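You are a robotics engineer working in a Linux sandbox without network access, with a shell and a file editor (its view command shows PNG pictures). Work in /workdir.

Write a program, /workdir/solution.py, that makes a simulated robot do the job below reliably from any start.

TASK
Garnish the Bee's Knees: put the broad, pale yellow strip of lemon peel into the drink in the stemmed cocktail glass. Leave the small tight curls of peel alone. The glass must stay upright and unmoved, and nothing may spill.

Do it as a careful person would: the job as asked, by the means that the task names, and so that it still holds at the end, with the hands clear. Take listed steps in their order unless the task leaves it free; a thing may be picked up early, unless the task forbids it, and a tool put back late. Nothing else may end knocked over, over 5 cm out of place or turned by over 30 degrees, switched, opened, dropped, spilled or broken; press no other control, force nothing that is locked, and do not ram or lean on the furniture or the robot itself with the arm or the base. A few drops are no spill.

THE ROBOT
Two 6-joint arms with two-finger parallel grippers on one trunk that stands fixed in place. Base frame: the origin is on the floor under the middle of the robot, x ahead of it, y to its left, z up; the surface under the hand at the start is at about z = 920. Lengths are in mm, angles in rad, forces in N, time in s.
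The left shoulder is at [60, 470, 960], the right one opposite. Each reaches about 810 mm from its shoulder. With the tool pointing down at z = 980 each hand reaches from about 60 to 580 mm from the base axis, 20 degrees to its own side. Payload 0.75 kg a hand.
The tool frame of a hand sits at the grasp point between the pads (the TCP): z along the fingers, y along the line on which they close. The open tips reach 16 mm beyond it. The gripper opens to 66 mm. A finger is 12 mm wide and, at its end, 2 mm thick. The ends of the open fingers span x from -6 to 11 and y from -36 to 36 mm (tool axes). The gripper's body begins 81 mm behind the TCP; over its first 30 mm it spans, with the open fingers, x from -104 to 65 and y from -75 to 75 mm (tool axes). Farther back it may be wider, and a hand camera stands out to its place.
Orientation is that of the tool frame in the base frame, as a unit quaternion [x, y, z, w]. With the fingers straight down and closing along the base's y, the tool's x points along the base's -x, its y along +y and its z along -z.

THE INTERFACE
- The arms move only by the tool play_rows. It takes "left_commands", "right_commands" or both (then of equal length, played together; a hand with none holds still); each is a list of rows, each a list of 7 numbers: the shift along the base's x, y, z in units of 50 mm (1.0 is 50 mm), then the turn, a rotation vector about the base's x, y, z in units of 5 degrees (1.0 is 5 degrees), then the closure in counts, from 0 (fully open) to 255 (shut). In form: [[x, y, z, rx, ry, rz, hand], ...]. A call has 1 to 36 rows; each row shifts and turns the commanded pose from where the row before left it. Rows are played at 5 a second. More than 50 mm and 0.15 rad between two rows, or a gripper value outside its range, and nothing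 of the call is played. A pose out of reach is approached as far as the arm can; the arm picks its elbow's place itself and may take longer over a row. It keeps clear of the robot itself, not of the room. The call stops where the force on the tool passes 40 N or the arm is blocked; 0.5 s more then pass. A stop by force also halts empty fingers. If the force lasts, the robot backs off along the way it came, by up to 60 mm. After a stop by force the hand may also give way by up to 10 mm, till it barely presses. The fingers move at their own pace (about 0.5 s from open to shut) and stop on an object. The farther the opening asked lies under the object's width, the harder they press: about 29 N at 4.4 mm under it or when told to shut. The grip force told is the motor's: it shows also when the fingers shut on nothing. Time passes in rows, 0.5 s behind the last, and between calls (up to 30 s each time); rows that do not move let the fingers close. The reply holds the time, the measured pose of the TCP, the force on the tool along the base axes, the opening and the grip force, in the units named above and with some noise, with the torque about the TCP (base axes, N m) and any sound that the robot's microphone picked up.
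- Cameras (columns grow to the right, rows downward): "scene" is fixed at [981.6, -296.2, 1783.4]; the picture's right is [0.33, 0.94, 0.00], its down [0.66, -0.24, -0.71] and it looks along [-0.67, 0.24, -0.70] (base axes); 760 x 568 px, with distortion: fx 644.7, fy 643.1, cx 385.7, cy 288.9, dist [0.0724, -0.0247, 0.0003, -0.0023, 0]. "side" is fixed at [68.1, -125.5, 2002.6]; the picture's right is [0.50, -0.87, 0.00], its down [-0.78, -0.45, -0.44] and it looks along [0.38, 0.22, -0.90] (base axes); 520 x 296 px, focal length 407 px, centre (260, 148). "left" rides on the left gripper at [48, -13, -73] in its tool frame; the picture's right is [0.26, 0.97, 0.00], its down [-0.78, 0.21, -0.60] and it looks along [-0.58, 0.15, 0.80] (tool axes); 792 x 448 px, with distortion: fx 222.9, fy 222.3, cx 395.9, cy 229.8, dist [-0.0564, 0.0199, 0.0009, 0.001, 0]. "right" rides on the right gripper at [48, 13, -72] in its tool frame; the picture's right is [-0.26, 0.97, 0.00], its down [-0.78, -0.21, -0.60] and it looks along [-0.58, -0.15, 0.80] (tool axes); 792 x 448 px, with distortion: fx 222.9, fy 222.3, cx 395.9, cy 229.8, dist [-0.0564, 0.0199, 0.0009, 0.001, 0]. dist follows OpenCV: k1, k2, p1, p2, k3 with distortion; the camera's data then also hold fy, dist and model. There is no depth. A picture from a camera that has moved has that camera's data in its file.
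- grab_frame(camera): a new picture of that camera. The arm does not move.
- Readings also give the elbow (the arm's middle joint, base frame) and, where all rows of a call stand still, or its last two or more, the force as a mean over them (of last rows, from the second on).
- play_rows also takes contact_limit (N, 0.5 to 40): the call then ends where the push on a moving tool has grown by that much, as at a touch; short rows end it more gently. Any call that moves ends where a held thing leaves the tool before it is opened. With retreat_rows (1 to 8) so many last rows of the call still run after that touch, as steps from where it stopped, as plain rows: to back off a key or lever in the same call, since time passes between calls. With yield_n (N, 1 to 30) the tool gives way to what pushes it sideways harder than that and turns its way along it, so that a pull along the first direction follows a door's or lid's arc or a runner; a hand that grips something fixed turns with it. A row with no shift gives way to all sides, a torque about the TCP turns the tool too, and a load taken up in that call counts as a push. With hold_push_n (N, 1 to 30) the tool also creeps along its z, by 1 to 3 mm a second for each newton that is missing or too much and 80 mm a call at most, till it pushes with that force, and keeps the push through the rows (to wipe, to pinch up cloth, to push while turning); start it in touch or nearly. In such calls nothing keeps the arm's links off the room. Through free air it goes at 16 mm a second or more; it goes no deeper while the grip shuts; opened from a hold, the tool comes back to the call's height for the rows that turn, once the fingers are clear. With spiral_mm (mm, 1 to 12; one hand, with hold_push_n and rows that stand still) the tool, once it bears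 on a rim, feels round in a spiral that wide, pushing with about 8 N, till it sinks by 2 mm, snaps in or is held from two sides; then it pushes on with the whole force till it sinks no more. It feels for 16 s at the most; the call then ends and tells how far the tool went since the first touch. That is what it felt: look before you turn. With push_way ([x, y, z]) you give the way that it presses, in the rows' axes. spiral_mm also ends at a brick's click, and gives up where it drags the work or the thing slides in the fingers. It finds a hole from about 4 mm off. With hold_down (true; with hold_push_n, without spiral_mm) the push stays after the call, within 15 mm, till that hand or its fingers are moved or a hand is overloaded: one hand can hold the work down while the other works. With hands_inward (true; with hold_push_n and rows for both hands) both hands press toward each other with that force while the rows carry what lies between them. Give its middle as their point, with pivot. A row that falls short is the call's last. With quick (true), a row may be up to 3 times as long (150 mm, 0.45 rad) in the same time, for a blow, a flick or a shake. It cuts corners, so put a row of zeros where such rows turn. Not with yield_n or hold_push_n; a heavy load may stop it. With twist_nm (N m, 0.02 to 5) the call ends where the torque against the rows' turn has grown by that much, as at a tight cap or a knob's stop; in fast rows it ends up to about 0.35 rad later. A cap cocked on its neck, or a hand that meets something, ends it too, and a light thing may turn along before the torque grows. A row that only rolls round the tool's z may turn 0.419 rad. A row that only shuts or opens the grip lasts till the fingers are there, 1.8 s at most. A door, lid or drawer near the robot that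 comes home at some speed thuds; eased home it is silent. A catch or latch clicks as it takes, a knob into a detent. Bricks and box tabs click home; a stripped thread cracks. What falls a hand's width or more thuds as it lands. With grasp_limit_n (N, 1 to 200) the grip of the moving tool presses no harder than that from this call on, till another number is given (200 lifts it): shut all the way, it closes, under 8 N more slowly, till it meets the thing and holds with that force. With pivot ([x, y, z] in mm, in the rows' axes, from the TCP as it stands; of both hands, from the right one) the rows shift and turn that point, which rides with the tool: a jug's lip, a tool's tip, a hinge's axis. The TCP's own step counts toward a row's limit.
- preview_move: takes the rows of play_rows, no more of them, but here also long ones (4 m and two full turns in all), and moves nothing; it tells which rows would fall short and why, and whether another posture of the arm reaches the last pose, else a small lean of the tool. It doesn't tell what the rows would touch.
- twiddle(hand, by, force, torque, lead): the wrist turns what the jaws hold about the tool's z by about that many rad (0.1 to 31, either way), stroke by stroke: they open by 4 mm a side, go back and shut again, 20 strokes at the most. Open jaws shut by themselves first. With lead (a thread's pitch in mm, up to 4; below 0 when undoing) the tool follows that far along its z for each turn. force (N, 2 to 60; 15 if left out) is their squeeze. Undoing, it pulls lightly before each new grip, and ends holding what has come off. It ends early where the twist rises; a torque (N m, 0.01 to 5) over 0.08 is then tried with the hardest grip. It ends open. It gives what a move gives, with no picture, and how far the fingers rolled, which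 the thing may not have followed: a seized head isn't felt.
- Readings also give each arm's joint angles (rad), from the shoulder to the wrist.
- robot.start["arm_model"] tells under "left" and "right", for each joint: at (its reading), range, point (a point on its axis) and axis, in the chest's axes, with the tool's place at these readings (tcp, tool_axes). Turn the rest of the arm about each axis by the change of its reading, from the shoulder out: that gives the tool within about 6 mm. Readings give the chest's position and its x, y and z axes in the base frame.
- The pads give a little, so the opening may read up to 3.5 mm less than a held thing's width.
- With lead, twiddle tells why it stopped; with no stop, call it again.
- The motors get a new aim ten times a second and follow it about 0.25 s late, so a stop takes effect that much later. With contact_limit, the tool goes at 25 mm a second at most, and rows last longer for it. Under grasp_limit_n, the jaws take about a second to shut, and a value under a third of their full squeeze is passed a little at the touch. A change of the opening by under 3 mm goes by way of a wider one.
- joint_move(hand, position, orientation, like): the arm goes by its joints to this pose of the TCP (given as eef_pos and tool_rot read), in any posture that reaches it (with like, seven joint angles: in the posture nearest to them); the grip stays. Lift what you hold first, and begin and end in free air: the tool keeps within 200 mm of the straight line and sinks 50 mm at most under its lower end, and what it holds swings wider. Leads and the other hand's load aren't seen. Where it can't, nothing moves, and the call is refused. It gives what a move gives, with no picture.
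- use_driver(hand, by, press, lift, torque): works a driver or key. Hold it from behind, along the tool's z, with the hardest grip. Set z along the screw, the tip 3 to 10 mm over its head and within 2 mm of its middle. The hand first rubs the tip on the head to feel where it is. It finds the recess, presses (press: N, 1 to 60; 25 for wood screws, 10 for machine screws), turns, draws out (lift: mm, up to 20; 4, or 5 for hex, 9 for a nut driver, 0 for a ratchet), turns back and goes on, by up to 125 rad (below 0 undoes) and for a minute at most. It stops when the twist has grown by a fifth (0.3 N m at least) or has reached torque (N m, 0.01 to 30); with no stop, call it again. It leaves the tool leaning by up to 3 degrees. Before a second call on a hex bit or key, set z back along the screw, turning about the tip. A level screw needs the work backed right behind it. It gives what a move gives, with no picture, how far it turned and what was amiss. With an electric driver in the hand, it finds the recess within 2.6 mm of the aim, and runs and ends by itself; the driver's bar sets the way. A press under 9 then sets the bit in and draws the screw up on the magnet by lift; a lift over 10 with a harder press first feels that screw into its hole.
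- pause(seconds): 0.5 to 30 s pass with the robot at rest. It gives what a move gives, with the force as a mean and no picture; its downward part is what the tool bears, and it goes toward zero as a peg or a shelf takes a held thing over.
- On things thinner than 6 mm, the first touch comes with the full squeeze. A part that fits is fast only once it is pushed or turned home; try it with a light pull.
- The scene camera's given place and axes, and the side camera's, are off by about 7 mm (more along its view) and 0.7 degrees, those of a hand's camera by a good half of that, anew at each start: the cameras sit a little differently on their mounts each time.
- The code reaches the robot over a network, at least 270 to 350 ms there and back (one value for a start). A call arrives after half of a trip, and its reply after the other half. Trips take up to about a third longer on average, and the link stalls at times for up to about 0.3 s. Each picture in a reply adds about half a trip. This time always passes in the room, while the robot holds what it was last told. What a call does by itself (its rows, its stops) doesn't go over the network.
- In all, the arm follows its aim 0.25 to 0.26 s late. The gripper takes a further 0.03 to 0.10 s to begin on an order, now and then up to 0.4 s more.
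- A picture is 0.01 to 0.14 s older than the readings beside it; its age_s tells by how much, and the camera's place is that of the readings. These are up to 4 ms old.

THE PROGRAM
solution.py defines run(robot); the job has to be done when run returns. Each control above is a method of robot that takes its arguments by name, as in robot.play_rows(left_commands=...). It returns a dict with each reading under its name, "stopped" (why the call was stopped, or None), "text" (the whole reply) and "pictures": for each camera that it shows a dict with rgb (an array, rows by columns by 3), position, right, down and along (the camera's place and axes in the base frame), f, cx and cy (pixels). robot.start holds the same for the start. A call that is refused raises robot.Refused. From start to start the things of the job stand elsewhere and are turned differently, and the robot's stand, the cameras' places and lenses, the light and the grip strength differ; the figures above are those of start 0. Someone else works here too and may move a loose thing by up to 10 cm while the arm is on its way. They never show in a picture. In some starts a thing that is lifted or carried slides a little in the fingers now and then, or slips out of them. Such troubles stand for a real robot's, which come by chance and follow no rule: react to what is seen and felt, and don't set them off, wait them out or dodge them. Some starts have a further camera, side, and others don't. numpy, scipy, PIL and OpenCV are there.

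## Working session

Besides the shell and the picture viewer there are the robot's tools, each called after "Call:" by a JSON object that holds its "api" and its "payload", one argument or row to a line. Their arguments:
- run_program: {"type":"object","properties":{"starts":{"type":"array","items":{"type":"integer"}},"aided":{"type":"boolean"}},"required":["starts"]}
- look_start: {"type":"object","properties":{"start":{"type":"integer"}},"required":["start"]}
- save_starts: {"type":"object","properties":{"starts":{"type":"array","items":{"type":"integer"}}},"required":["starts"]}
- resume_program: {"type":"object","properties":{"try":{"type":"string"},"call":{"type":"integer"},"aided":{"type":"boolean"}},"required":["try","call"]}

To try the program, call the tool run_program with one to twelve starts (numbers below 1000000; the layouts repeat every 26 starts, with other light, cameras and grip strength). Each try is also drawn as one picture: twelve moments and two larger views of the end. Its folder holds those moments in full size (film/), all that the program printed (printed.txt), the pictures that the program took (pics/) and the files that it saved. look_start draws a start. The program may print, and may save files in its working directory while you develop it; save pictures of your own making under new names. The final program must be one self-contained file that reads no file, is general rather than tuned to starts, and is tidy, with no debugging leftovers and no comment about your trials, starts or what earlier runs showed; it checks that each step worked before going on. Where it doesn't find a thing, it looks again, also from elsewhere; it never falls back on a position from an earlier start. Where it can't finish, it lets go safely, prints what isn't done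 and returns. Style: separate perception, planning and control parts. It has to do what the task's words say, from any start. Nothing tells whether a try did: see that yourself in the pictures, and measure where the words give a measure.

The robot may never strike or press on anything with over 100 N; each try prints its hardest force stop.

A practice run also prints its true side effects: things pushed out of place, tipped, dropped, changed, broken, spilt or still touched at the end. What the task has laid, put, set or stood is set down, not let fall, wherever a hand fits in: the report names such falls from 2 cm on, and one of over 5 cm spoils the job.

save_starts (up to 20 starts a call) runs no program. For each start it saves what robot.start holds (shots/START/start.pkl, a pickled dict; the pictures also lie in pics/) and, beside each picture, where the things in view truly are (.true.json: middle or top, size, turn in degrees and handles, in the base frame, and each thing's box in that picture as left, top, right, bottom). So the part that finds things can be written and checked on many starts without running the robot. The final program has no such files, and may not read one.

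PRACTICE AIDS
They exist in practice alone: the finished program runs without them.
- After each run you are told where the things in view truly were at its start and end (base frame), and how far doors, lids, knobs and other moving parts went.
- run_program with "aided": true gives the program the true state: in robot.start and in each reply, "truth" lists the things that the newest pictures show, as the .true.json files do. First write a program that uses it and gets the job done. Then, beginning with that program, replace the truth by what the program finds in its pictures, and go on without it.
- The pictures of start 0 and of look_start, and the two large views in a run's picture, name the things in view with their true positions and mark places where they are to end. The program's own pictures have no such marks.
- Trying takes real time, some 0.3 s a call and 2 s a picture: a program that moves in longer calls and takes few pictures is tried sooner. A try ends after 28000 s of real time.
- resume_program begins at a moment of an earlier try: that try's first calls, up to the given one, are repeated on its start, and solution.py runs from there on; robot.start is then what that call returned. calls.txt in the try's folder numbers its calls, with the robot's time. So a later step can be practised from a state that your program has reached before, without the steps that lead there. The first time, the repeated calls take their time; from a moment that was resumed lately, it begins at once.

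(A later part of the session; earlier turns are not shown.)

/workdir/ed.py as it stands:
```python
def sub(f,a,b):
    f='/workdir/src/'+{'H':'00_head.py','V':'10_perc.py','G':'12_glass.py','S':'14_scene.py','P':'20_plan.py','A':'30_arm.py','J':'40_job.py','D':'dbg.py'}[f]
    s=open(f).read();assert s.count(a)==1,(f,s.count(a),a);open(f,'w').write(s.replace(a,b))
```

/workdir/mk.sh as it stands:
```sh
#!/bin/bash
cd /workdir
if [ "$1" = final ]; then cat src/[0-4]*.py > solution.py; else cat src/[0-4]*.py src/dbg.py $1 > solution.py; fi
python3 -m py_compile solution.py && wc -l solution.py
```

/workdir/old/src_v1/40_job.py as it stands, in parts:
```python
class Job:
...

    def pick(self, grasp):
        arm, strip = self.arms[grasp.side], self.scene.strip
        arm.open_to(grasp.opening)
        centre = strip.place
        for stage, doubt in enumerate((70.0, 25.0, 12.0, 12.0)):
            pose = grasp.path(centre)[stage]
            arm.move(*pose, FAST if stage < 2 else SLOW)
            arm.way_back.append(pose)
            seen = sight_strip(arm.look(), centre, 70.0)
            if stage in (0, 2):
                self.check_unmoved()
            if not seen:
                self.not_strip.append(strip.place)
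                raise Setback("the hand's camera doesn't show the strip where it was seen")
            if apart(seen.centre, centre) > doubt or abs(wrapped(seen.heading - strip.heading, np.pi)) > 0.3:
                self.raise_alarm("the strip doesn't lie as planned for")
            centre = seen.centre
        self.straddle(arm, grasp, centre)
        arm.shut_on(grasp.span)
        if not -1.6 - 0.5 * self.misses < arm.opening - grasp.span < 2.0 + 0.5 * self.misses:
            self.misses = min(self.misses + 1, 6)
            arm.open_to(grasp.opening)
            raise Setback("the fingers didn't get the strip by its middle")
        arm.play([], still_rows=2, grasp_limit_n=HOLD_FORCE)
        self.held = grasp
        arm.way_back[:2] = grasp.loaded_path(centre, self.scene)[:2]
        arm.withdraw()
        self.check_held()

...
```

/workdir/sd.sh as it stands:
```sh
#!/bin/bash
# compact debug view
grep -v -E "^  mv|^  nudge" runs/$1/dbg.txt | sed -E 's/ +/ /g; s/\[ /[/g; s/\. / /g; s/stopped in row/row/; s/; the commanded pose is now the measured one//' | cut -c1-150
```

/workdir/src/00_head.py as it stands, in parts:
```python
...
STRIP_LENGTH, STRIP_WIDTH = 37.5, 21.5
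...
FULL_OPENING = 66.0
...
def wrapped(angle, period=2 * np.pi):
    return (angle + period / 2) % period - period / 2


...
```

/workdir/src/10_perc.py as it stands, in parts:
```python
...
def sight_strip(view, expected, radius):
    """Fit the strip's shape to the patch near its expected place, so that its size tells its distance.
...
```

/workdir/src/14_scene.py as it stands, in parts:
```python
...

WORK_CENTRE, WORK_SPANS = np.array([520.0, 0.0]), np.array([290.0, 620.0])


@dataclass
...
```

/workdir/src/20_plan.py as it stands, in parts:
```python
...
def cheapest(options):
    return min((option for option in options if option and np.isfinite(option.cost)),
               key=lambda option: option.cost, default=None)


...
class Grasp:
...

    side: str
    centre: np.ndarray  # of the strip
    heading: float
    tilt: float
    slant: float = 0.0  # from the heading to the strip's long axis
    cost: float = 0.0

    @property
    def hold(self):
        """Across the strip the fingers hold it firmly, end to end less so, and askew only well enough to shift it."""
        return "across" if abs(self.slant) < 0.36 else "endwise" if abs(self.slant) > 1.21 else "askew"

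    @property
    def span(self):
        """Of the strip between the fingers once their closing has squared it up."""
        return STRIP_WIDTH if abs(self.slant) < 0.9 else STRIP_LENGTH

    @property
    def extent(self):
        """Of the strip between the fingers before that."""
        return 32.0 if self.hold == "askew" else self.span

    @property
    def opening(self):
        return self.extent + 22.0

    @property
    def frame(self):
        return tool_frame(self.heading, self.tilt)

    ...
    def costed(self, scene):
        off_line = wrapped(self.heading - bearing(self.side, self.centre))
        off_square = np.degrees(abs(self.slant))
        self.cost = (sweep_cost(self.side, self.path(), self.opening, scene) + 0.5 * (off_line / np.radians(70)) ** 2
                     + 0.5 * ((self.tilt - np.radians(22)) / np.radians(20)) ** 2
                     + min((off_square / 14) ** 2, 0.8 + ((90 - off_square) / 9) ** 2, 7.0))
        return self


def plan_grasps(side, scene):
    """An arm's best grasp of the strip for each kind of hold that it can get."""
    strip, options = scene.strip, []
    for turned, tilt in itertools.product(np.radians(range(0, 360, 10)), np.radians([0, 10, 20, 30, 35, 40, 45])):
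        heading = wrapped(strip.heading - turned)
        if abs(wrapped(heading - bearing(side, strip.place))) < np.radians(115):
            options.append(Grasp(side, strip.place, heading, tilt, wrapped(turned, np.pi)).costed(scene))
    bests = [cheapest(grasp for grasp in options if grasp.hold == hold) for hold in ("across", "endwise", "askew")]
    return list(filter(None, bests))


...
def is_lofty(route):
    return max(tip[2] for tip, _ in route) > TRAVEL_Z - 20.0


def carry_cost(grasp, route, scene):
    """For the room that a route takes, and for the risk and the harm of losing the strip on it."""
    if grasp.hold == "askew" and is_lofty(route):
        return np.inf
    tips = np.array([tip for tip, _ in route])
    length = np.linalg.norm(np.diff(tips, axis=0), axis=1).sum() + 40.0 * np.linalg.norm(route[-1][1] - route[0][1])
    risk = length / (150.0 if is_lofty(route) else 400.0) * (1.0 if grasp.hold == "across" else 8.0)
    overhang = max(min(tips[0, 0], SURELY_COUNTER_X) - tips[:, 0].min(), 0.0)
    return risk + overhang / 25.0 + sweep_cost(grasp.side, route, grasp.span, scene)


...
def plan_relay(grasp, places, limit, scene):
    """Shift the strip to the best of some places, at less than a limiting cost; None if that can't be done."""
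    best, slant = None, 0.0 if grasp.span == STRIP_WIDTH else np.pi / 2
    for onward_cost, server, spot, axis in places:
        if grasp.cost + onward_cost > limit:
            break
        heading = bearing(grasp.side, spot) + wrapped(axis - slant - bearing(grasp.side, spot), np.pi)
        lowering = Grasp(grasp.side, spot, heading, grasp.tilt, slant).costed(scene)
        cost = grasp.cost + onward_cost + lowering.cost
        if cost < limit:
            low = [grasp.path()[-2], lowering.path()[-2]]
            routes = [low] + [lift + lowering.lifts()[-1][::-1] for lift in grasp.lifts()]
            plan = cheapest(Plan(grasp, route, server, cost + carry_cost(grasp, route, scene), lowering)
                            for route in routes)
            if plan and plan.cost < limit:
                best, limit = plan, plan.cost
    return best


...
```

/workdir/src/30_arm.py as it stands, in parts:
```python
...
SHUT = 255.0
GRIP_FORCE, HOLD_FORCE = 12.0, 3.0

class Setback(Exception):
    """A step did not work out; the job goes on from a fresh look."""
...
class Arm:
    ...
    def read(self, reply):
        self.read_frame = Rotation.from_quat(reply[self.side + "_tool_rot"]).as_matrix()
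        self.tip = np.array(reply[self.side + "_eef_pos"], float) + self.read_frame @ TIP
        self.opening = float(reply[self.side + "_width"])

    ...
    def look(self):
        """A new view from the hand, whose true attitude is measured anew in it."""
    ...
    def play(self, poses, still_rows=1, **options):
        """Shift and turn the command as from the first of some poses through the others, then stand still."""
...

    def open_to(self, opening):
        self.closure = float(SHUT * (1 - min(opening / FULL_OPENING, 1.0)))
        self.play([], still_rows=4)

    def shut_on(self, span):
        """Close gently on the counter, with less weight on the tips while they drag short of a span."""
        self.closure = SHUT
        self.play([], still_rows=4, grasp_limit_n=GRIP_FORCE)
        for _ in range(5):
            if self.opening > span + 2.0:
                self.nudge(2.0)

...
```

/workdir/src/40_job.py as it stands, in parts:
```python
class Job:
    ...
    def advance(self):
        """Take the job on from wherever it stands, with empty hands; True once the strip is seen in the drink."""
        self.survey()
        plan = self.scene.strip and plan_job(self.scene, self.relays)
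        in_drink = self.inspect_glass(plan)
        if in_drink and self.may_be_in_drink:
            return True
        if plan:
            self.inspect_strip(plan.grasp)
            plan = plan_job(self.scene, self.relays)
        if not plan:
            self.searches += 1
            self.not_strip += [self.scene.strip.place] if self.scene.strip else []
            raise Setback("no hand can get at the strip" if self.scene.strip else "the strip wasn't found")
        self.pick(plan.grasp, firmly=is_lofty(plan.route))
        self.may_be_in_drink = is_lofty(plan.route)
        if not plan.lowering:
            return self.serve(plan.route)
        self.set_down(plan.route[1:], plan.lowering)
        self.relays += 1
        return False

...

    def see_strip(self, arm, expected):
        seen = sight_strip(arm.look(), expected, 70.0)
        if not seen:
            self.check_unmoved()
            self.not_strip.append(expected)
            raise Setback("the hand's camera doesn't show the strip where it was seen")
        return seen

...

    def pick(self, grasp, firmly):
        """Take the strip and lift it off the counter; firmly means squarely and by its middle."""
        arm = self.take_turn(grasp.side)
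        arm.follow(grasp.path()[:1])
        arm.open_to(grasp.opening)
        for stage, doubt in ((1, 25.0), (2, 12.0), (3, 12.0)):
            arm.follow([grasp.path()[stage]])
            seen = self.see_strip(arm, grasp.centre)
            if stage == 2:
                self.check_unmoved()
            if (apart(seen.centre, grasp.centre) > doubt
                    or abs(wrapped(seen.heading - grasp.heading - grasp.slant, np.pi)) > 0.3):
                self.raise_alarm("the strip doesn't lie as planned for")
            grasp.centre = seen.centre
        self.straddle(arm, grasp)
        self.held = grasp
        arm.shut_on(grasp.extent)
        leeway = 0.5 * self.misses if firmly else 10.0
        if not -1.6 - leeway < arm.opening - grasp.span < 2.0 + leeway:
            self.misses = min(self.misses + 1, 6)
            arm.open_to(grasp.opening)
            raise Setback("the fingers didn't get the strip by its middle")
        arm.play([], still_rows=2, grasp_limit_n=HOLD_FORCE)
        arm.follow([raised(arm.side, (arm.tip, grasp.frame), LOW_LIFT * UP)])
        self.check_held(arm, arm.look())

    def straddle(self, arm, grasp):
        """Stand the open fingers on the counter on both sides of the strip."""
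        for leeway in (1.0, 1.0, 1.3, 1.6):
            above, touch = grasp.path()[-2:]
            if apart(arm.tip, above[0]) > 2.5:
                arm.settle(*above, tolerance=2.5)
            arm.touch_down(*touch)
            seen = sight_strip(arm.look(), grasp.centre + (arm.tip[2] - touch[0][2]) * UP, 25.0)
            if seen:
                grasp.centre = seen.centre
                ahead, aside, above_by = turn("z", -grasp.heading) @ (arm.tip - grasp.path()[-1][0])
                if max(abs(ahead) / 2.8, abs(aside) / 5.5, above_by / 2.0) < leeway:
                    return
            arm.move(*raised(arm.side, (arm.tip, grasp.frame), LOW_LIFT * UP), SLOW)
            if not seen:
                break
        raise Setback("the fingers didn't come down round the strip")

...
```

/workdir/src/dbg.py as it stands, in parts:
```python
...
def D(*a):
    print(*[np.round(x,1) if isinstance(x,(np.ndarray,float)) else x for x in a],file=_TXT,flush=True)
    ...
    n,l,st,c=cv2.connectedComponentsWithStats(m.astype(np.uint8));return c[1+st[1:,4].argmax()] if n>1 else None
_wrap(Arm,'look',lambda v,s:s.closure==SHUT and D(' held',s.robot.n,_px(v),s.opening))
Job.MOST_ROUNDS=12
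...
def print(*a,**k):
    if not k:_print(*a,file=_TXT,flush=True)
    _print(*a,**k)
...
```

```bash
cd /workdir && python3 - <<'E'
from ed import *
s=open('src/20_plan.py').read()
a=s.index('    @property\n    def hold(self)');b=s.index('    @property\n    def frame(self)')
s=s[:a]+'''    @property
    def endwise(self):
        """Whether the fingers hold the strip end to end, which is less firm than across."""
        return abs(self.slant) > np.radians(75)

    @property
    def span(self):
        return STRIP_LENGTH if self.endwise else STRIP_WIDTH

    @property
    def opening(self):
        return STRIP_WIDTH + (STRIP_LENGTH - STRIP_WIDTH) * abs(np.sin(self.slant)) + 22.0

'''+s[b:]
open('src/20_plan.py','w').write(s)
sub('P','''        off_square = np.degrees(abs(self.slant))
''','''        slant = np.degrees(abs(self.slant))
''')
sub('P','''+ min((off_square / 14) ** 2, 0.8 + ((90 - off_square) / 9) ** 2, 7.0))''','''+ (0.8 + ((90 - slant) / 9) ** 2 if self.endwise else min((slant / 8) ** 2, 3.0 + slant / 10)))''')
sub('P','''    """An arm's best grasp of the strip for each kind of hold that it can get."""''','''    """An arm's best grasps across the strip and end to end, as far as there are any."""''')
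sub('P','''    bests = [cheapest(grasp for grasp in options if grasp.hold == hold) for hold in ("across", "endwise", "askew")]
''','''    bests = [cheapest(grasp for grasp in options if grasp.endwise == endwise) for endwise in (False, True)]
''')
sub('P','''    if grasp.hold == "askew" and is_lofty(route):
        return np.inf
''','')
sub('P','(1.0 if grasp.hold == "across" else 8.0)','(8.0 if grasp.endwise else 1.0)')
sub('P','best, slant = None, 0.0 if grasp.span == STRIP_WIDTH else np.pi / 2','best, slant = None, np.pi / 2 if grasp.endwise else 0.0')
sub('J','self.pick(plan.grasp, firmly=is_lofty(plan.route))','self.pick(plan.grasp)')
sub('J','''    def pick(self, grasp, firmly):
        """Take the strip and lift it off the counter; firmly means squarely and by its middle."""''','''    def pick(self, grasp):
        """Take the strip by its middle and lift it off the counter."""''')
sub('J','''        self.straddle(arm, grasp)
        self.held = grasp
        arm.shut_on(grasp.extent)
        leeway = 0.5 * self.misses if firmly else 10.0
        if not -1.6 - leeway < arm.opening - grasp.span < 2.0 + leeway:
''','''        slant = self.straddle(arm, grasp)
        for _ in range(3):
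            if abs(slant) > 0.21 and not grasp.endwise:
                arm.square_up(grasp.opening)
                slant = self.straddle(arm, grasp)
        self.held = grasp
        arm.shut_on(grasp.span)
        if not -1.0 - 0.5 * self.misses < arm.opening - grasp.span < 2.0 + 0.5 * self.misses:
''')
sub('J','''        """Stand the open fingers on the counter on both sides of the strip."""''','''        """Stand the open fingers on the counter on both sides of the strip; returns its slant between them."""''')
sub('J','''leeway:
                    return
''','''leeway:
                    return wrapped(seen.heading - grasp.heading, np.pi)
''')
sub('A','''    def shut_on(self, span):''','''    def square_up(self, opening):
        """Turn a strip that lies askew between the fingers by closing just to its width, and open again."""
        self.open_to(STRIP_WIDTH + 0.7, grasp_limit_n=SQUARING_FORCE)
        self.open_to(opening)

    def shut_on(self, span):''')
sub('A','''    def open_to(self, opening):
        self.closure = float(SHUT * (1 - min(opening / FULL_OPENING, 1.0)))
        self.play([], still_rows=4)''','''    def open_to(self, opening, **options):
        self.closure = float(SHUT * (1 - min(opening / FULL_OPENING, 1.0)))
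        self.play([], still_rows=4, **options)''')
sub('A','GRIP_FORCE, HOLD_FORCE = 12.0, 3.0','GRIP_FORCE, SQUARING_FORCE, HOLD_FORCE = 12.0, 7.0, 3.0')
sub('D',"s.closure==SHUT and D(","s.closure==SHUT and s.opening>1 and D(")
E
./mk.sh; grep -h " shut" runs/0{1[3-9],2[0-5]}_*/dbg.txt | awk '{print $3}' | sort -n | tr '\n' ' '; echo; OMP_NUM_THREADS=1 python3 t7.py; sed -n 30,45p runs/016_start6/calls.txt | cut -c1-160
```

```text
1464 solution.py
0.0 0.0 0.0 0.0 20.2 20.6 20.7 20.9 20.9 20.9 20.9 20.9 20.9 20.9 20.9 21.0 21.0 21.1 21.1 21.1 21.1 21.1 21.1 21.2 36.9 36.9 37.8 
0 C3.7 l h-100 t20 s0 c0.5 st500 gl59 cl0.0 | n3 L303 srv l 2s
1 C3.5 l h-79 t20 s0 c0.3 st499 gl47 cl0.2 | n3 L301 srv l 1s
2 C16.8 l h9 t40 s40 c9.2 st563 gl213 cl1.4 | n2 L240 srv r | [480.   0.] l h-87 t40 s0 c0.7 st550 gl174 cl0.0 19s
3 C8.7 l h0 t0 s0 c2.1 st477 gl225 cl0.8 | n2 L87 srv r | [420.  90.] l h42 t0 s0 c1.7 st552 gl143 cl0.0 12s
4 C11.6 r h24 t45 s0 c5.2 st583 gl92 cl2.8 | n2 L138 srv r | [480. -90.] r h27 t45 s0 c0.7 st444 gl122 cl0.0 15s
5 C2.2 l h-43 t20 s0 c0.0 st462 gl49 cl0.0 | n3 L314 srv l 1s
6 C2.7 l h-99 t35 s0 c0.6 st430 gl32 cl0.0 | n3 L247 srv l 2s
7 C3.4 l h31 t35 s0 c0.9 st445 gl32 cl0.2 | n3 L282 srv l 2s
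8 C5.7 l h-52 t20 s0 c0.0 st495 gl198 cl0.0 | n2 L125 srv r | [390.   0.] l h-65 t20 s0 c0.0 st536 gl185 cl0.0 10s
9 C7.4 l h-9 t30 s-90 c0.9 st489 gl110 cl0.0 | n2 L64 srv l | [510. 180.] l h12 t30 s90 c1.1 st494 gl73 cl0.0 25s
10 C3.2 l h-66 t30 s0 c1.4 st439 gl24 cl0.2 | n3 L247 srv l 2s
11 C2.5 l h-85 t30 s0 c0.2 st419 gl39 cl0.0 | n3 L261 srv l 2s
12 C6.6 l h54 t20 s0 c0.6 st457 gl247 cl0.0 | n2 L312 srv r | [390.  30.] l h-78 t20 s0 c0.1 st519 gl119 cl0.0 17s
0 C7.7 l h-99 t10 s0 c2.2 st513 gl45 cl1.3 | n3 L325 srv l 10s
1 C5.0 l h-79 t20 s0 c1.5 st500 gl49 cl1.4 | n3 L305 srv l 1s
2 C24.7 l h19 t45 s30 c10.4 st575 gl204 cl2.9 | n6 L509 srv r | [450.   0.] l h-70 t45 s0 c2.0 st491 gl209 cl0.0 14s
3 C21.6 l h0 t0 s0 c6.6 st488 gl219 cl4.1 | n2 L74 srv r | [420.  90.] l h-123 t0 s0 c3.3 st554 gl149 cl1.2 20s
4 C14.9 r h25 t45 s0 c7.6 st583 gl90 cl5.1 | n2 L139 srv r | [480. -90.] r h27 t45 s0 c0.7 st444 gl120 cl0.0 11s
5 C3.8 l h-43 t30 s0 c0.8 st424 gl55 cl0.7 | n3 L309 srv l 2s
6 C6.4 l h-110 t30 s10 c3.7 st453 gl26 cl0.8 | n3 L246 srv l 1s
7 C4.8 l h21 t20 s10 c2.1 st455 gl29 cl0.0 | n3 L285 srv l 1s
8 C6.5 l h-53 t20 s0 c0.0 st499 gl202 cl0.0 | n2 L71 srv r | [420.  30.] l h9 t20 s0 c0.7 st564 gl187 cl0.0 7s
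9 C7.8 l h-8 t30 s-90 c1.1 st490 gl109 cl0.2 | n2 L70 srv l | [510. 180.] l h12 t30 s90 c1.1 st494 gl71 cl0.0 24s
10 C17.9 l h-56 t20 s-10 c12.6 st462 gl14 cl5.4 | n3 L248 srv l 5s
11 C2.8 l h-84 t20 s0 c0.4 st447 gl28 cl0.0 | n3 L262 srv l 2s
12 C8.9 l h52 t20 s0 c0.5 st454 gl249 cl0.0 | n2 L269 srv r | [420.  60.] l h26 t20 s0 c0.9 st557 gl104 cl0.0 19s
30 55.7 s play_rows
31 56.0 s grab_frame
32 57.9 s play_rows
33 58.9 s play_rows
34 59.3 s grab_frame
35 61.4 s play_rows
36 64.2 s pause
37 65.2 s play_rows
38 65.5 s grab_frame
39 66.1 s grab_frame
```

```bash
cd /workdir && python3 -c "
from ed import *
sub('J','if not -1.0 - 0.5','if not -1.1 - 0.5')" && ./mk.sh
```

```text
1464 solution.py
```

Call:
{"api": "resume_program", "payload": {
  "try": "016_start6",
  "call": 39,
  "aided": true
}}

```text
start 6: the program ran to its end; ended at 304 s after 98 calls; force stops 0; side effects: cocktail twist was dropped, not set down; picture: runs/027_start6/film.png
truly, at the start (base frame, mm): broad lemon twist middle [415.0, 218.0, 924.0], turned 81.0 degrees; cocktail glass middle [467.0, 132.0, 979.0], turned 175.0 degrees; lemon wedge middle [423.0, -448.0, 940.0]; cutting board middle [480.0, -450.0, 926.0], turned -90.0 degrees; lemon half middle [505.0, -405.0, 951.0], turned -90.0 degrees; lemon half middle [515.0, -490.0, 951.0], turned -50.0 degrees; lemon twist middle [327.0, -214.0, 932.0], turned -79.0 degrees; lemon twist middle [359.0, -217.0, 932.0], turned -90.0 degrees; lemon twist middle [343.0, -202.0, 932.0], turned -89.0 degrees; garnish dish middle [358.0, -210.0, 929.0], turned -90.0 degrees; coaster middle [410.0, -730.0, 923.0], turned -85.0 degrees; lemon middle [568.0, -244.0, 953.0]; lemon dish middle [553.0, -220.0, 939.0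], turned -90.0 degrees; lemon middle [545.0, -195.0, 951.0]; small funnel middle [615.0, -660.0, 964.0], turned -90.0 degrees; lemon reamer middle [678.0, -375.0, 951.0], turned 90.0 degrees
truly, at the end (base frame, mm): broad lemon twist middle [475.0, 157.0, 928.0], turned 66.0 degrees; cocktail glass middle [467.0, 132.0, 979.0], turned 175.0 degrees; lemon wedge middle [423.0, -448.0, 940.0]; cutting board middle [480.0, -450.0, 926.0], turned -90.0 degrees; lemon half middle [505.0, -405.0, 951.0], turned -90.0 degrees; lemon half middle [515.0, -490.0, 951.0], turned -50.0 degrees; lemon twist middle [327.0, -214.0, 932.0], turned -79.0 degrees; lemon twist middle [359.0, -217.0, 932.0], turned -90.0 degrees; cocktail strainer middle [475.0, 680.0, 925.0], turned 110.0 degrees; lemon twist middle [343.0, -202.0, 932.0], turned -89.0 degrees; garnish dish middle [358.0, -210.0, 929.0], turned -90.0 degrees; coaster middle [410.0, -730.0, 923.0], turned -85.0 degrees; jigger middle [615.0, 535.0, 978.0], turned -90.0 degrees; lemon middle [568.0, -244.0, 953.0]; lemon dish middle [553.0, -220.0, 939.0], turned -90.0 degrees; lemon middle [545.0, -195.0, 951.0]
truly, parts that move: honey syrup bottle stopper turns from 0 (shut) to 180 (open) degrees: -63.8 at the start, -63.8 to -63.8 on the way, -63.8 at the end; honey syrup bottle bail turns from 0 (shut) to 170 (open) degrees: 160.2 at the start, 160.2 to 160.2 on the way, 160.2 at the end; honey syrup bottle lever turns from 0 (shut) to 135 (open) degrees: 25 at the start, 25 to 25 on the way, 25 at the end; lemon juice bottle lever turns from 0 (shut) to 135 (open) degrees: 24.3 at the start, 24.3 to 24.3 on the way, 24.3 at the end; lemon juice bottle bail turns from 0 (shut) to 170 (open) degrees: 168.1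 at the start, 168.1 to 168.1 on the way, 168.1 at the end
Looking again, as no hand can get at the strip.
Looking again, as no hand can get at the strip.
Looking again, as no hand can get at the strip.
Looking again, as the hand's camera doesn't show the strip where it was seen.
Looking again, as no hand can get at the strip.
Not done: the strip of peel was not seen to end in the drink.
```

```bash
cd /workdir && ./sd.sh 027_start6 | grep -v " rim" | head -50; python3 - <<'E'
import pickle,cv2,numpy as np
L=pickle.load(open('/workdir/runs/027_start6/log.pkl','rb'))
print([(e['n'],e['cam'][:2],e['tag'][:6]) for e in L][:24])
sel=[e for e in L if e['cam']=='scene'][:1]+[e for e in L if e['cam'] in('left','right')][:5]
ims=[cv2.resize(e['pic']['rgb'][...,::-1],(640,380)) for e in sel]
cv2.imwrite('/workdir/v/a.png',np.vstack([np.hstack(ims[i:i+2]) for i in(0,2,4)]))
E
```

```text
resume left [0.34, 0.035, 0.0, 1.34, 0.374, 1.452, -0.834]
resume right [0.0, -0.335, 0.0, 1.583, -0.003, 1.902, 0.0]
PLAN [485 157 924.] 17.5 [475 129 1038.] 0.79 None
 SERVE left tilt 27.5
 drink 1.0
Looking again, as no hand can get at the strip.
PLAN [485 157 924.] 7.1 [475 129 1038.] 0.79 None
 SERVE left tilt 27.5
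 drink 2.0
Looking again, as no hand can get at the strip.
PLAN [483 156 924.] 4.3 [473 129 1038.] 1.14 None
 SERVE left tilt 27.5
 drink 0.0
Looking again, as no hand can get at the strip.
PLAN [578 -259 924.] 4.3 [473 129 1038.] 1.13 C36.4 r h-39 t20 s0 c14.5 gl260 n5 
 SERVE right tilt 60.0
 drink 4.0
 see None
Looking again, as the hand's camera doesn't show the strip where it was seen.
PLAN [481 155 924.] 2.3 [472 128 1038.] 1.36 None
 SERVE left tilt 27.5
 drink 0.0
Looking again, as no hand can get at the strip.
Not done: the strip of peel was not seen to end in the drink.
[(2, 'sc', 'survey'), (3, 'si', 'survey'), (6, 'le', 'find_r'), (9, 'le', 'find_r'), (12, 'le', 'find_r'), (14, 'sc', 'survey'), (15, 'si', 'survey'), (18, 'le', 'find_r'), (21, 'le', 'find_r'), (24, 'le', 'find_r'), (26, 'sc', 'survey'), (27, 'si', 'survey'), (30, 'le', 'survey'), (34, 'le', 'find_r'), (37, 'le', 'find_r'), (40, 'le', 'find_r'), (42, 'sc', 'survey'), (43, 'si', 'survey'), (46, 'le', 'survey'), (50, 'ri', 'survey'), (54, 'ri', 'find_r'), (57, 'ri', 'find_r'), (60, 'ri', 'find_r'), (63, 'ri', 'see_st')]
```

View /workdir/v/a.png

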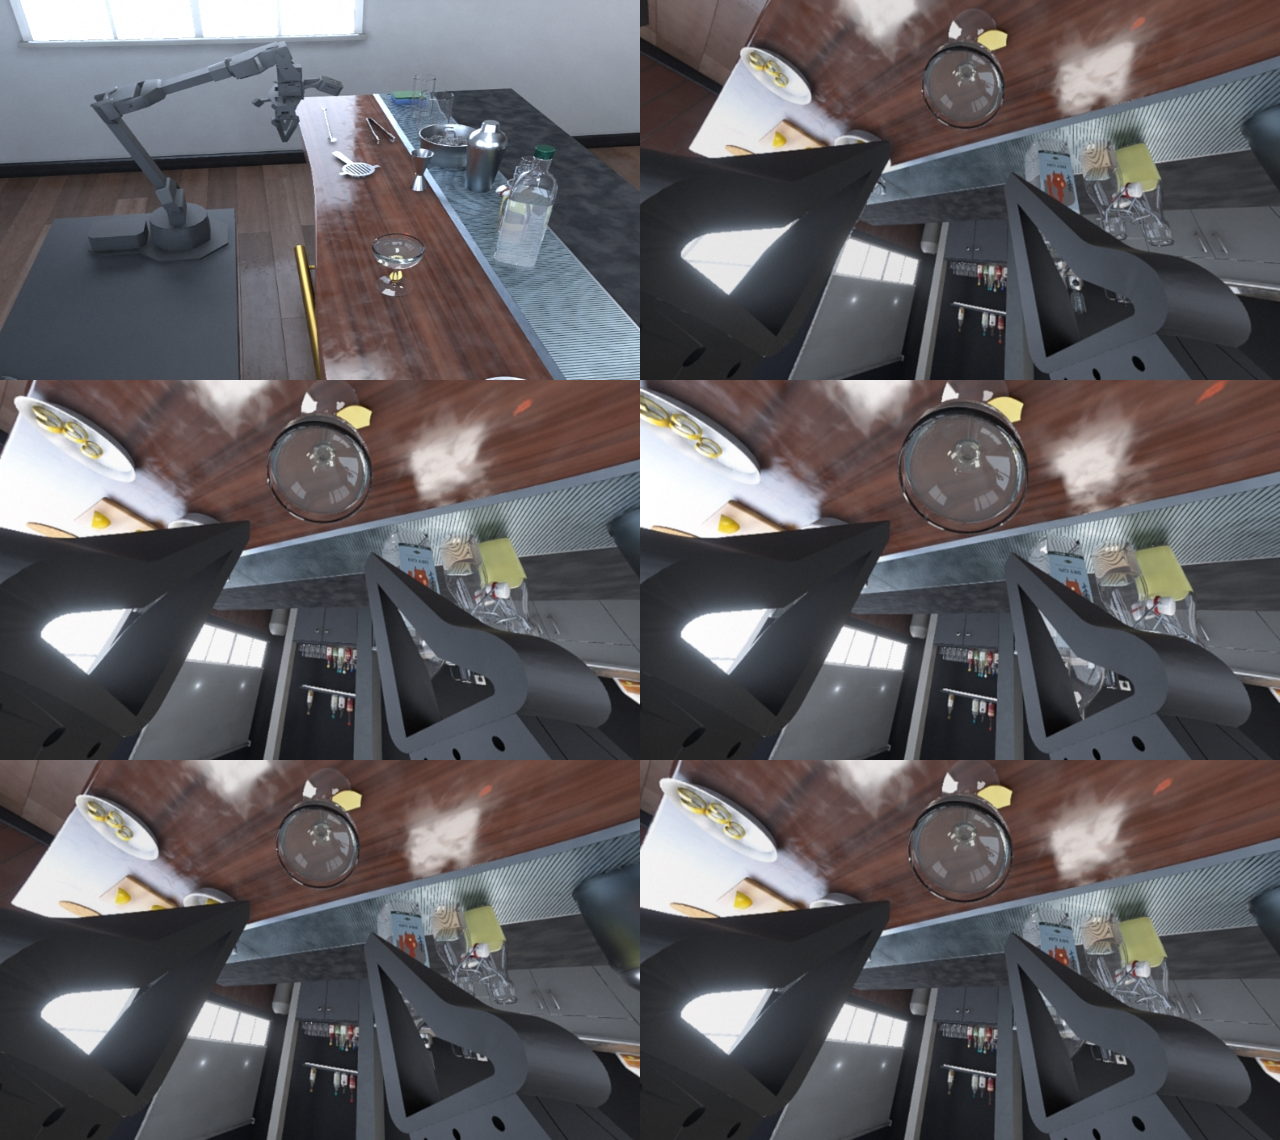

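```bash
cd /workdir && python3 - <<'E'
from ed import *
sub('J','''        if not plan:
            self.searches += 1
            self.not_strip += [self.scene.strip.place] if self.scene.strip else []
            raise Setback("no hand can get at the strip" if self.scene.strip else "the strip wasn't found")
''','''        if not plan:
            self.searches += 1
            if self.scene.strip and self.scene.strip.merit < SURE_MERIT:
                self.not_strip.append(self.scene.strip.place)
            raise Setback("no hand can get at the strip" if self.scene.strip else "the strip wasn't found")
''')
sub('J','''    def see_strip(self, arm, expected):
        seen = sight_strip(arm.look(), expected, 70.0)
        if not seen:
''','''    def see_strip(self, arm, expected):
        """Sight the strip from a hand. A doubtful find has to show the strip's very shape."""
        seen = sight_strip(arm.look(), expected, 70.0)
        if not seen or np.isinf(seen.miss) and self.scene.strip.merit < SURE_MERIT:
''')
sub('S','''WORK_CENTRE, WORK_SPANS = np.array([520.0, 0.0]), np.array([290.0, 620.0])
''','''WORK_CENTRE, WORK_SPANS = np.array([520.0, 0.0]), np.array([290.0, 620.0])
SURE_MERIT = 6.0  # of a find of the strip
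''')
E
./mk.sh
cat > sm.sh <<'E'
#!/bin/bash
# very compact
for r in runs/$1_start*; do echo "== $r"; ./sd.sh $(basename $r) | grep -v -E "^ (rim|see \[|held|touch|SERVE)" | cut -c1-135; done
E
chmod +x sm.sh
```

```text
1467 solution.py
```

Call:
{"api": "run_program", "payload": {
  "starts": [28,30,34,37,32,33],
  "aided": true
}}

```text
start 28: the program ran to its end; ended at 329 s after 140 calls; force stops 0; side effects: none; picture: runs/028_start28/film.png
truly, at the start (base frame, mm): broad lemon twist middle [633.0, 182.0, 924.0], turned 48.0 degrees; cocktail glass middle [651.0, -162.0, 979.0], turned -33.0 degrees; lemon wedge middle [423.0, -598.0, 940.0]; cocktail strainer middle [475.0, 530.0, 925.0], turned 110.0 degrees; lemon half middle [505.0, -555.0, 951.0], turned -90.0 degrees; cutting board middle [480.0, -600.0, 926.0], turned -90.0 degrees; lemon half middle [515.0, -640.0, 951.0], turned -50.0 degrees; lemon twist middle [570.0, -364.0, 932.0], turned -79.0 degrees; jigger middle [615.0, 385.0, 978.0], turned -90.0 degrees; lemon twist middle [586.0, -352.0, 932.0], turned -89.0 degrees; lemon twist middle [602.0, -367.0, 932.0], turned -90.0 degrees; garnish dish middle [601.0, -360.0, 929.0], turned -90.0 degrees; bar spoon middle [460.0, 830.0, 924.0], turned -93.0 degrees
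truly, at the end (base frame, mm): broad lemon twist middle [667.0, -68.0, 924.0], turned 12.0 degrees; cocktail glass middle [651.0, -162.0, 979.0], turned -33.0 degrees; lemon wedge middle [423.0, -598.0, 940.0]; cocktail strainer middle [475.0, 530.0, 925.0], turned 110.0 degrees; lemon half middle [505.0, -555.0, 951.0], turned -90.0 degrees; cutting board middle [480.0, -600.0, 926.0], turned -90.0 degrees; lemon half middle [515.0, -640.0, 951.0], turned -50.0 degrees; lemon twist middle [570.0, -364.0, 932.0], turned -79.0 degrees; jigger middle [615.0, 385.0, 978.0], turned -90.0 degrees; lemon twist middle [586.0, -352.0, 932.0], turned -89.0 degrees; lemon twist middle [602.0, -367.0, 932.0], turned -90.0 degrees; garnish dish middle [601.0, -360.0, 929.0], turned -90.0 degrees; bar spoon middle [460.0, 830.0, 924.0], turned -93.0 degrees
truly, parts that move: honey syrup bottle lever turns from 0 (shut) to 135 (open) degrees: 25 at the start, 25 to 25 on the way, 25 at the end; honey syrup bottle bail turns from 0 (shut) to 170 (open) degrees: 160.2 at the start, 160.2 to 160.2 on the way, 160.2 at the end; honey syrup bottle stopper turns from 0 (shut) to 180 (open) degrees: -63.8 at the start, -63.8 to -63.8 on the way, -63.8 at the end; lemon juice bottle lever turns from 0 (shut) to 135 (open) degrees: 24.3 at the start, 24.3 to 24.3 on the way, 24.3 at the end; lemon juice bottle bail turns from 0 (shut) to 170 (open) degrees: 168.1 at the start, 168.1 to 168.1 on the way, 168.1 at the end; lemon juice bottle stopper turns from 0 (shut) to 180 (open) degrees: -157.3 at the start, -157.3 to -157.3 on the way, -157.3 at the end
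Looking again, as the right arm stopped (stopped in row 11 (right hand): the held thing left the tool; the commanded pose is now the measured one).
Looking again, as no hand can get at the strip.
Looking again, as no hand can get at the strip.
Looking again, as no hand can get at the strip.
Looking again, as no hand can get at the strip.
Not done: the strip of peel was not seen to end in the drink.

start 30: the program ran to its end; ended at 107 s after 53 calls; force stops 0; side effects: none; picture: runs/028_start30/film.png
truly, at the start (base frame, mm): broad lemon twist middle [588.0, -2.0, 924.0], turned -158.0 degrees; cocktail glass middle [624.0, -233.0, 979.0], turned -107.0 degrees; cocktail strainer middle [426.0, 380.0, 925.0], turned 110.0 degrees; bar spoon middle [410.0, 680.0, 924.0], turned -93.0 degrees; ice tongs middle [548.0, 605.0, 929.0], turned -86.0 degrees; ice cube middle [629.0, 401.0, 962.0], turned -159.0 degrees; ice cube middle [641.0, 431.0, 962.0], turned 139.0 degrees; jigger middle [565.0, 235.0, 978.0], turned -90.0 degrees; ice cube middle [660.0, 416.0, 976.0], turned 50.0 degrees; ice cube middle [645.0, 368.0, 962.0], turned 93.0 degrees; gin bottle cap middle [670.0, -105.0, 1218.0], turned -120.0 degrees; ice cube middle [667.0, 384.0, 984.0], turned 5.0 degrees; ice cube middle [666.0, 447.0, 961.0], turned -101.0 degrees; ice cube middle [659.0, 398.0, 956.0], turned 163.0 degrees; ice cube middle [694.0, 429.0, 986.0], turned 88.0 degrees; ice cube middle [699.0, 457.0, 986.0], turned 167.0 degrees
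truly, at the end (base frame, mm): broad lemon twist middle [621.0, -233.0, 997.0], turned -158.0 degrees; cocktail glass middle [624.0, -233.0, 979.0], turned -107.0 degrees; cocktail strainer middle [426.0, 380.0, 925.0], turned 110.0 degrees; bar spoon middle [410.0, 680.0, 924.0], turned -93.0 degrees; lemon twist middle [535.0, -514.0, 932.0], turned -79.0 degrees; lemon twist middle [551.0, -502.0, 932.0], turned -89.0 degrees; lemon twist middle [567.0, -517.0, 932.0], turned -90.0 degrees; garnish dish middle [566.0, -510.0, 929.0], turned -90.0 degrees; lemon half middle [455.0, -705.0, 951.0], turned -90.0 degrees; lemon wedge middle [373.0, -748.0, 940.0]; ice tongs middle [548.0, 605.0, 929.0], turned -86.0 degrees; cutting board middle [430.0, -750.0, 926.0], turned -90.0 degrees; ice cube middle [629.0, 401.0, 962.0], turned -159.0 degrees; ice cube middle [641.0, 431.0, 962.0], turned 139.0 degrees; jigger middle [565.0, 235.0, 978.0], turned -90.0 degrees; ice cube middle [660.0, 416.0, 976.0], turned 50.0 degrees
truly, parts that move: honey syrup bottle lever turns from 0 (shut) to 135 (open) degrees: 25 at the start, 25 to 25 on the way, 25 at the end; honey syrup bottle bail turns from 0 (shut) to 170 (open) degrees: 160.2 at the start, 160.2 to 160.2 on the way, 160.2 at the end; honey syrup bottle stopper turns from 0 (shut) to 180 (open) degrees: -63.8 at the start, -63.8 to -63.8 on the way, -63.8 at the end; lemon juice bottle stopper turns from 0 (shut) to 180 (open) degrees: -157.3 at the start, -157.3 to -157.3 on the way, -157.3 at the end; lemon juice bottle bail turns from 0 (shut) to 170 (open) degrees: 168.1 at the start, 168.1 to 168.1 on the way, 168.1 at the end; lemon juice bottle lever turns from 0 (shut) to 135 (open) degrees: 24.3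 at the start, 24.3 to 24.3 on the way, 24.3 at the end
Done: the strip of peel is in the drink.

start 34: the program ran to its end; ended at 216 s after 105 calls; force stops 0; side effects: none; picture: runs/028_start34/film.png
truly, at the start (base frame, mm): broad lemon twist middle [447.0, 115.0, 924.0], turned 129.0 degrees; cocktail glass middle [650.0, -129.0, 979.0], turned -17.0 degrees; lemon wedge middle [373.0, -548.0, 940.0]; lemon half middle [455.0, -505.0, 951.0], turned -90.0 degrees; cutting board middle [430.0, -550.0, 926.0], turned -90.0 degrees; cocktail strainer middle [425.0, 580.0, 925.0], turned 110.0 degrees; lemon half middle [465.0, -590.0, 951.0], turned -50.0 degrees; jigger middle [565.0, 435.0, 978.0], turned -90.0 degrees; lemon twist middle [533.0, -314.0, 932.0], turned -79.0 degrees; lemon twist middle [549.0, -302.0, 932.0], turned -89.0 degrees; lemon twist middle [565.0, -317.0, 932.0], turned -90.0 degrees; garnish dish middle [564.0, -310.0, 929.0], turned -90.0 degrees; ice cube middle [629.0, 601.0, 962.0], turned -159.0 degrees; ice cube middle [645.0, 568.0, 962.0], turned 93.0 degrees; shaker lid middle [705.0, 415.0, 1097.0], turned -90.0 degrees; ice cube middle [666.0, 584.0, 984.0], turned 5.0 degrees
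truly, at the end (base frame, mm): broad lemon twist middle [654.0, -128.0, 997.0], turned 29.0 degrees; cocktail glass middle [650.0, -129.0, 979.0], turned -17.0 degrees; lemon wedge middle [373.0, -548.0, 940.0]; lemon half middle [455.0, -505.0, 951.0], turned -90.0 degrees; cutting board middle [430.0, -550.0, 926.0], turned -90.0 degrees; cocktail strainer middle [425.0, 580.0, 925.0], turned 110.0 degrees; lemon half middle [465.0, -590.0, 951.0], turned -50.0 degrees; jigger middle [565.0, 435.0, 978.0], turned -90.0 degrees; lemon twist middle [533.0, -314.0, 932.0], turned -79.0 degrees; lemon twist middle [549.0, -302.0, 932.0], turned -89.0 degrees; lemon twist middle [565.0, -317.0, 932.0], turned -90.0 degrees; garnish dish middle [564.0, -310.0, 929.0], turned -90.0 degrees; ice cube middle [629.0, 601.0, 962.0], turned -159.0 degrees; ice cube middle [645.0, 568.0, 962.0], turned 93.0 degrees; shaker lid middle [705.0, 415.0, 1097.0], turned -90.0 degrees; ice cube middle [666.0, 584.0, 984.0], turned 5.0 degrees
truly, parts that move: honey syrup bottle lever turns from 0 (shut) to 135 (open) degrees: 25 at the start, 25 to 25 on the way, 25 at the end; honey syrup bottle bail turns from 0 (shut) to 170 (open) degrees: 160.2 at the start, 160.2 to 160.2 on the way, 160.2 at the end; honey syrup bottle stopper turns from 0 (shut) to 180 (open) degrees: -63.8 at the start, -63.8 to -63.8 on the way, -63.8 at the end; lemon juice bottle lever turns from 0 (shut) to 135 (open) degrees: 24.3 at the start, 24.3 to 24.3 on the way, 24.3 at the end; lemon juice bottle bail turns from 0 (shut) to 170 (open) degrees: 168.1 at the start, 168.1 to 168.1 on the way, 168.1 at the end; lemon juice bottle stopper turns from 0 (shut) to 180 (open) degrees: -157.3 at the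 start, -157.3 to -157.3 on the way, -157.3 at the end
Done: the strip of peel is in the drink.

start 37: the program ran to its end; ended at 106 s after 54 calls; force stops 0; side effects: none; picture: runs/028_start37/film.png
truly, at the start (base frame, mm): broad lemon twist middle [378.0, 124.0, 924.0], turned -84.0 degrees; cocktail glass middle [477.0, 68.0, 979.0], turned -41.0 degrees; lemon wedge middle [373.0, -448.0, 940.0]; cutting board middle [430.0, -450.0, 926.0], turned -90.0 degrees; lemon half middle [465.0, -490.0, 951.0], turned -50.0 degrees; lemon half middle [455.0, -405.0, 951.0], turned -90.0 degrees; lemon twist middle [303.0, -217.0, 932.0], turned -90.0 degrees; lemon twist middle [271.0, -214.0, 932.0], turned -79.0 degrees; garnish dish middle [302.0, -210.0, 929.0], turned -90.0 degrees; lemon twist middle [287.0, -202.0, 932.0], turned -89.0 degrees; coaster middle [360.0, -730.0, 923.0], turned -85.0 degrees; lemon middle [512.0, -244.0, 953.0]; small funnel middle [565.0, -660.0, 964.0], turned -90.0 degrees; lemon dish middle [497.0, -220.0, 939.0], turned -90.0 degrees; lemon middle [489.0, -195.0, 951.0]; gin bottle cap middle [670.0, 195.0, 1218.0], turned -120.0 degrees
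truly, at the end (base frame, mm): broad lemon twist middle [474.0, 69.0, 997.0], turned -44.0 degrees; cocktail glass middle [477.0, 68.0, 979.0], turned -41.0 degrees; lemon wedge middle [373.0, -448.0, 940.0]; cutting board middle [430.0, -450.0, 926.0], turned -90.0 degrees; lemon half middle [465.0, -490.0, 951.0], turned -50.0 degrees; lemon half middle [455.0, -405.0, 951.0], turned -90.0 degrees; cocktail strainer middle [425.0, 680.0, 925.0], turned 110.0 degrees; jigger middle [565.0, 535.0, 978.0], turned -90.0 degrees; lemon twist middle [303.0, -217.0, 932.0], turned -90.0 degrees; lemon twist middle [271.0, -214.0, 932.0], turned -79.0 degrees; garnish dish middle [302.0, -210.0, 929.0], turned -90.0 degrees; lemon twist middle [287.0, -202.0, 932.0], turned -89.0 degrees; coaster middle [360.0, -730.0, 923.0], turned -85.0 degrees; lemon middle [512.0, -244.0, 953.0]; small funnel middle [565.0, -660.0, 964.0], turned -90.0 degrees; lemon dish middle [497.0, -220.0, 939.0], turned -90.0 degrees
truly, parts that move: honey syrup bottle lever turns from 0 (shut) to 135 (open) degrees: 25 at the start, 25 to 25 on the way, 25 at the end; honey syrup bottle bail turns from 0 (shut) to 170 (open) degrees: 160.2 at the start, 160.2 to 160.2 on the way, 160.2 at the end; honey syrup bottle stopper turns from 0 (shut) to 180 (open) degrees: -63.8 at the start, -63.8 to -63.8 on the way, -63.8 at the end
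Done: the strip of peel is in the drink.

start 32: the program ran to its end; ended at 102 s after 54 calls; force stops 0; side effects: none; picture: runs/028_start32/film.png
truly, at the start (base frame, mm): broad lemon twist middle [415.0, 218.0, 924.0], turned 81.0 degrees; cocktail glass middle [467.0, 132.0, 979.0], turned 175.0 degrees; lemon wedge middle [423.0, -448.0, 940.0]; cutting board middle [480.0, -450.0, 926.0], turned -90.0 degrees; lemon half middle [505.0, -405.0, 951.0], turned -90.0 degrees; lemon half middle [515.0, -490.0, 951.0], turned -50.0 degrees; lemon twist middle [327.0, -214.0, 932.0], turned -79.0 degrees; lemon twist middle [359.0, -217.0, 932.0], turned -90.0 degrees; lemon twist middle [343.0, -202.0, 932.0], turned -89.0 degrees; garnish dish middle [358.0, -210.0, 929.0], turned -90.0 degrees; coaster middle [410.0, -730.0, 923.0], turned -85.0 degrees; lemon middle [568.0, -244.0, 953.0]; lemon dish middle [553.0, -220.0, 939.0], turned -90.0 degrees; lemon middle [545.0, -195.0, 951.0]; small funnel middle [615.0, -660.0, 964.0], turned -90.0 degrees; lemon reamer middle [678.0, -375.0, 951.0], turned 90.0 degrees
truly, at the end (base frame, mm): broad lemon twist middle [465.0, 134.0, 997.0], turned 141.0 degrees; cocktail glass middle [467.0, 132.0, 979.0], turned 175.0 degrees; lemon wedge middle [423.0, -448.0, 940.0]; cutting board middle [480.0, -450.0, 926.0], turned -90.0 degrees; lemon half middle [505.0, -405.0, 951.0], turned -90.0 degrees; lemon half middle [515.0, -490.0, 951.0], turned -50.0 degrees; lemon twist middle [327.0, -214.0, 932.0], turned -79.0 degrees; lemon twist middle [359.0, -217.0, 932.0], turned -90.0 degrees; lemon twist middle [343.0, -202.0, 932.0], turned -89.0 degrees; garnish dish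 middle [358.0, -210.0, 929.0], turned -90.0 degrees; coaster middle [410.0, -730.0, 923.0], turned -85.0 degrees; jigger middle [615.0, 535.0, 978.0], turned -90.0 degrees; lemon middle [568.0, -244.0, 953.0]; lemon dish middle [553.0, -220.0, 939.0], turned -90.0 degrees; lemon middle [545.0, -195.0, 951.0]; small funnel middle [615.0, -660.0, 964.0], turned -90.0 degrees
truly, parts that move: honey syrup bottle lever turns from 0 (shut) to 135 (open) degrees: 25 at the start, 25 to 25 on the way, 25 at the end; honey syrup bottle bail turns from 0 (shut) to 170 (open) degrees: 160.2 at the start, 160.2 to 160.2 on the way, 160.2 at the end; honey syrup bottle stopper turns from 0 (shut) to 180 (open) degrees: -63.8 at the start, -63.8 to -63.8 on the way, -63.8 at the end; lemon juice bottle lever turns from 0 (shut) to 135 (open) degrees: 24.3 at the start, 24.3 to 24.3 on the way, 24.3 at the end
Done: the strip of peel is in the drink.

start 33: the program ran to its end; ended at 103 s after 53 calls; force stops 0; side effects: none; picture: runs/028_start33/film.png
truly, at the start (base frame, mm): broad lemon twist middle [415.0, 199.0, 924.0], turned 31.0 degrees; cocktail glass middle [498.0, 91.0, 979.0], turned 134.0 degrees; lemon wedge middle [423.0, -448.0, 940.0]; cutting board middle [480.0, -450.0, 926.0], turned -90.0 degrees; lemon half middle [515.0, -490.0, 951.0], turned -50.0 degrees; lemon half middle [505.0, -405.0, 951.0], turned -90.0 degrees; cocktail strainer middle [475.0, 680.0, 925.0], turned 110.0 degrees; coaster middle [410.0, -730.0, 923.0], turned -85.0 degrees; jigger middle [615.0, 535.0, 978.0], turned -90.0 degrees; small funnel middle [615.0, -660.0, 964.0], turned -90.0 degrees; lemon twist middle [394.0, -108.0, 932.0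], turned -79.0 degrees; lemon twist middle [426.0, -111.0, 932.0], turned -90.0 degrees
truly, at the end (base frame, mm): broad lemon twist middle [499.0, 91.0, 997.0], turned -40.0 degrees; cocktail glass middle [498.0, 91.0, 979.0], turned 134.0 degrees; lemon wedge middle [423.0, -448.0, 940.0]; cutting board middle [480.0, -450.0, 926.0], turned -90.0 degrees; lemon half middle [515.0, -490.0, 951.0], turned -50.0 degrees; lemon half middle [505.0, -405.0, 951.0], turned -90.0 degrees; cocktail strainer middle [475.0, 680.0, 925.0], turned 110.0 degrees; coaster middle [410.0, -730.0, 923.0], turned -85.0 degrees; jigger middle [615.0, 535.0, 978.0], turned -90.0 degrees; small funnel middle [615.0, -660.0, 964.0], turned -90.0 degrees; lemon twist middle [394.0, -108.0, 932.0], turned -79.0 degrees; lemon twist middle [426.0, -111.0, 932.0], turned -90.0 degrees
truly, parts that move: honey syrup bottle lever turns from 0 (shut) to 135 (open) degrees: 25 at the start, 25 to 25 on the way, 25 at the end; honey syrup bottle bail turns from 0 (shut) to 170 (open) degrees: 160.2 at the start, 160.2 to 160.2 on the way, 160.2 at the end; honey syrup bottle stopper turns from 0 (shut) to 180 (open) degrees: -63.8 at the start, -63.8 to -63.8 on the way, -63.8 at the end
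Done: the strip of peel is in the drink.
```

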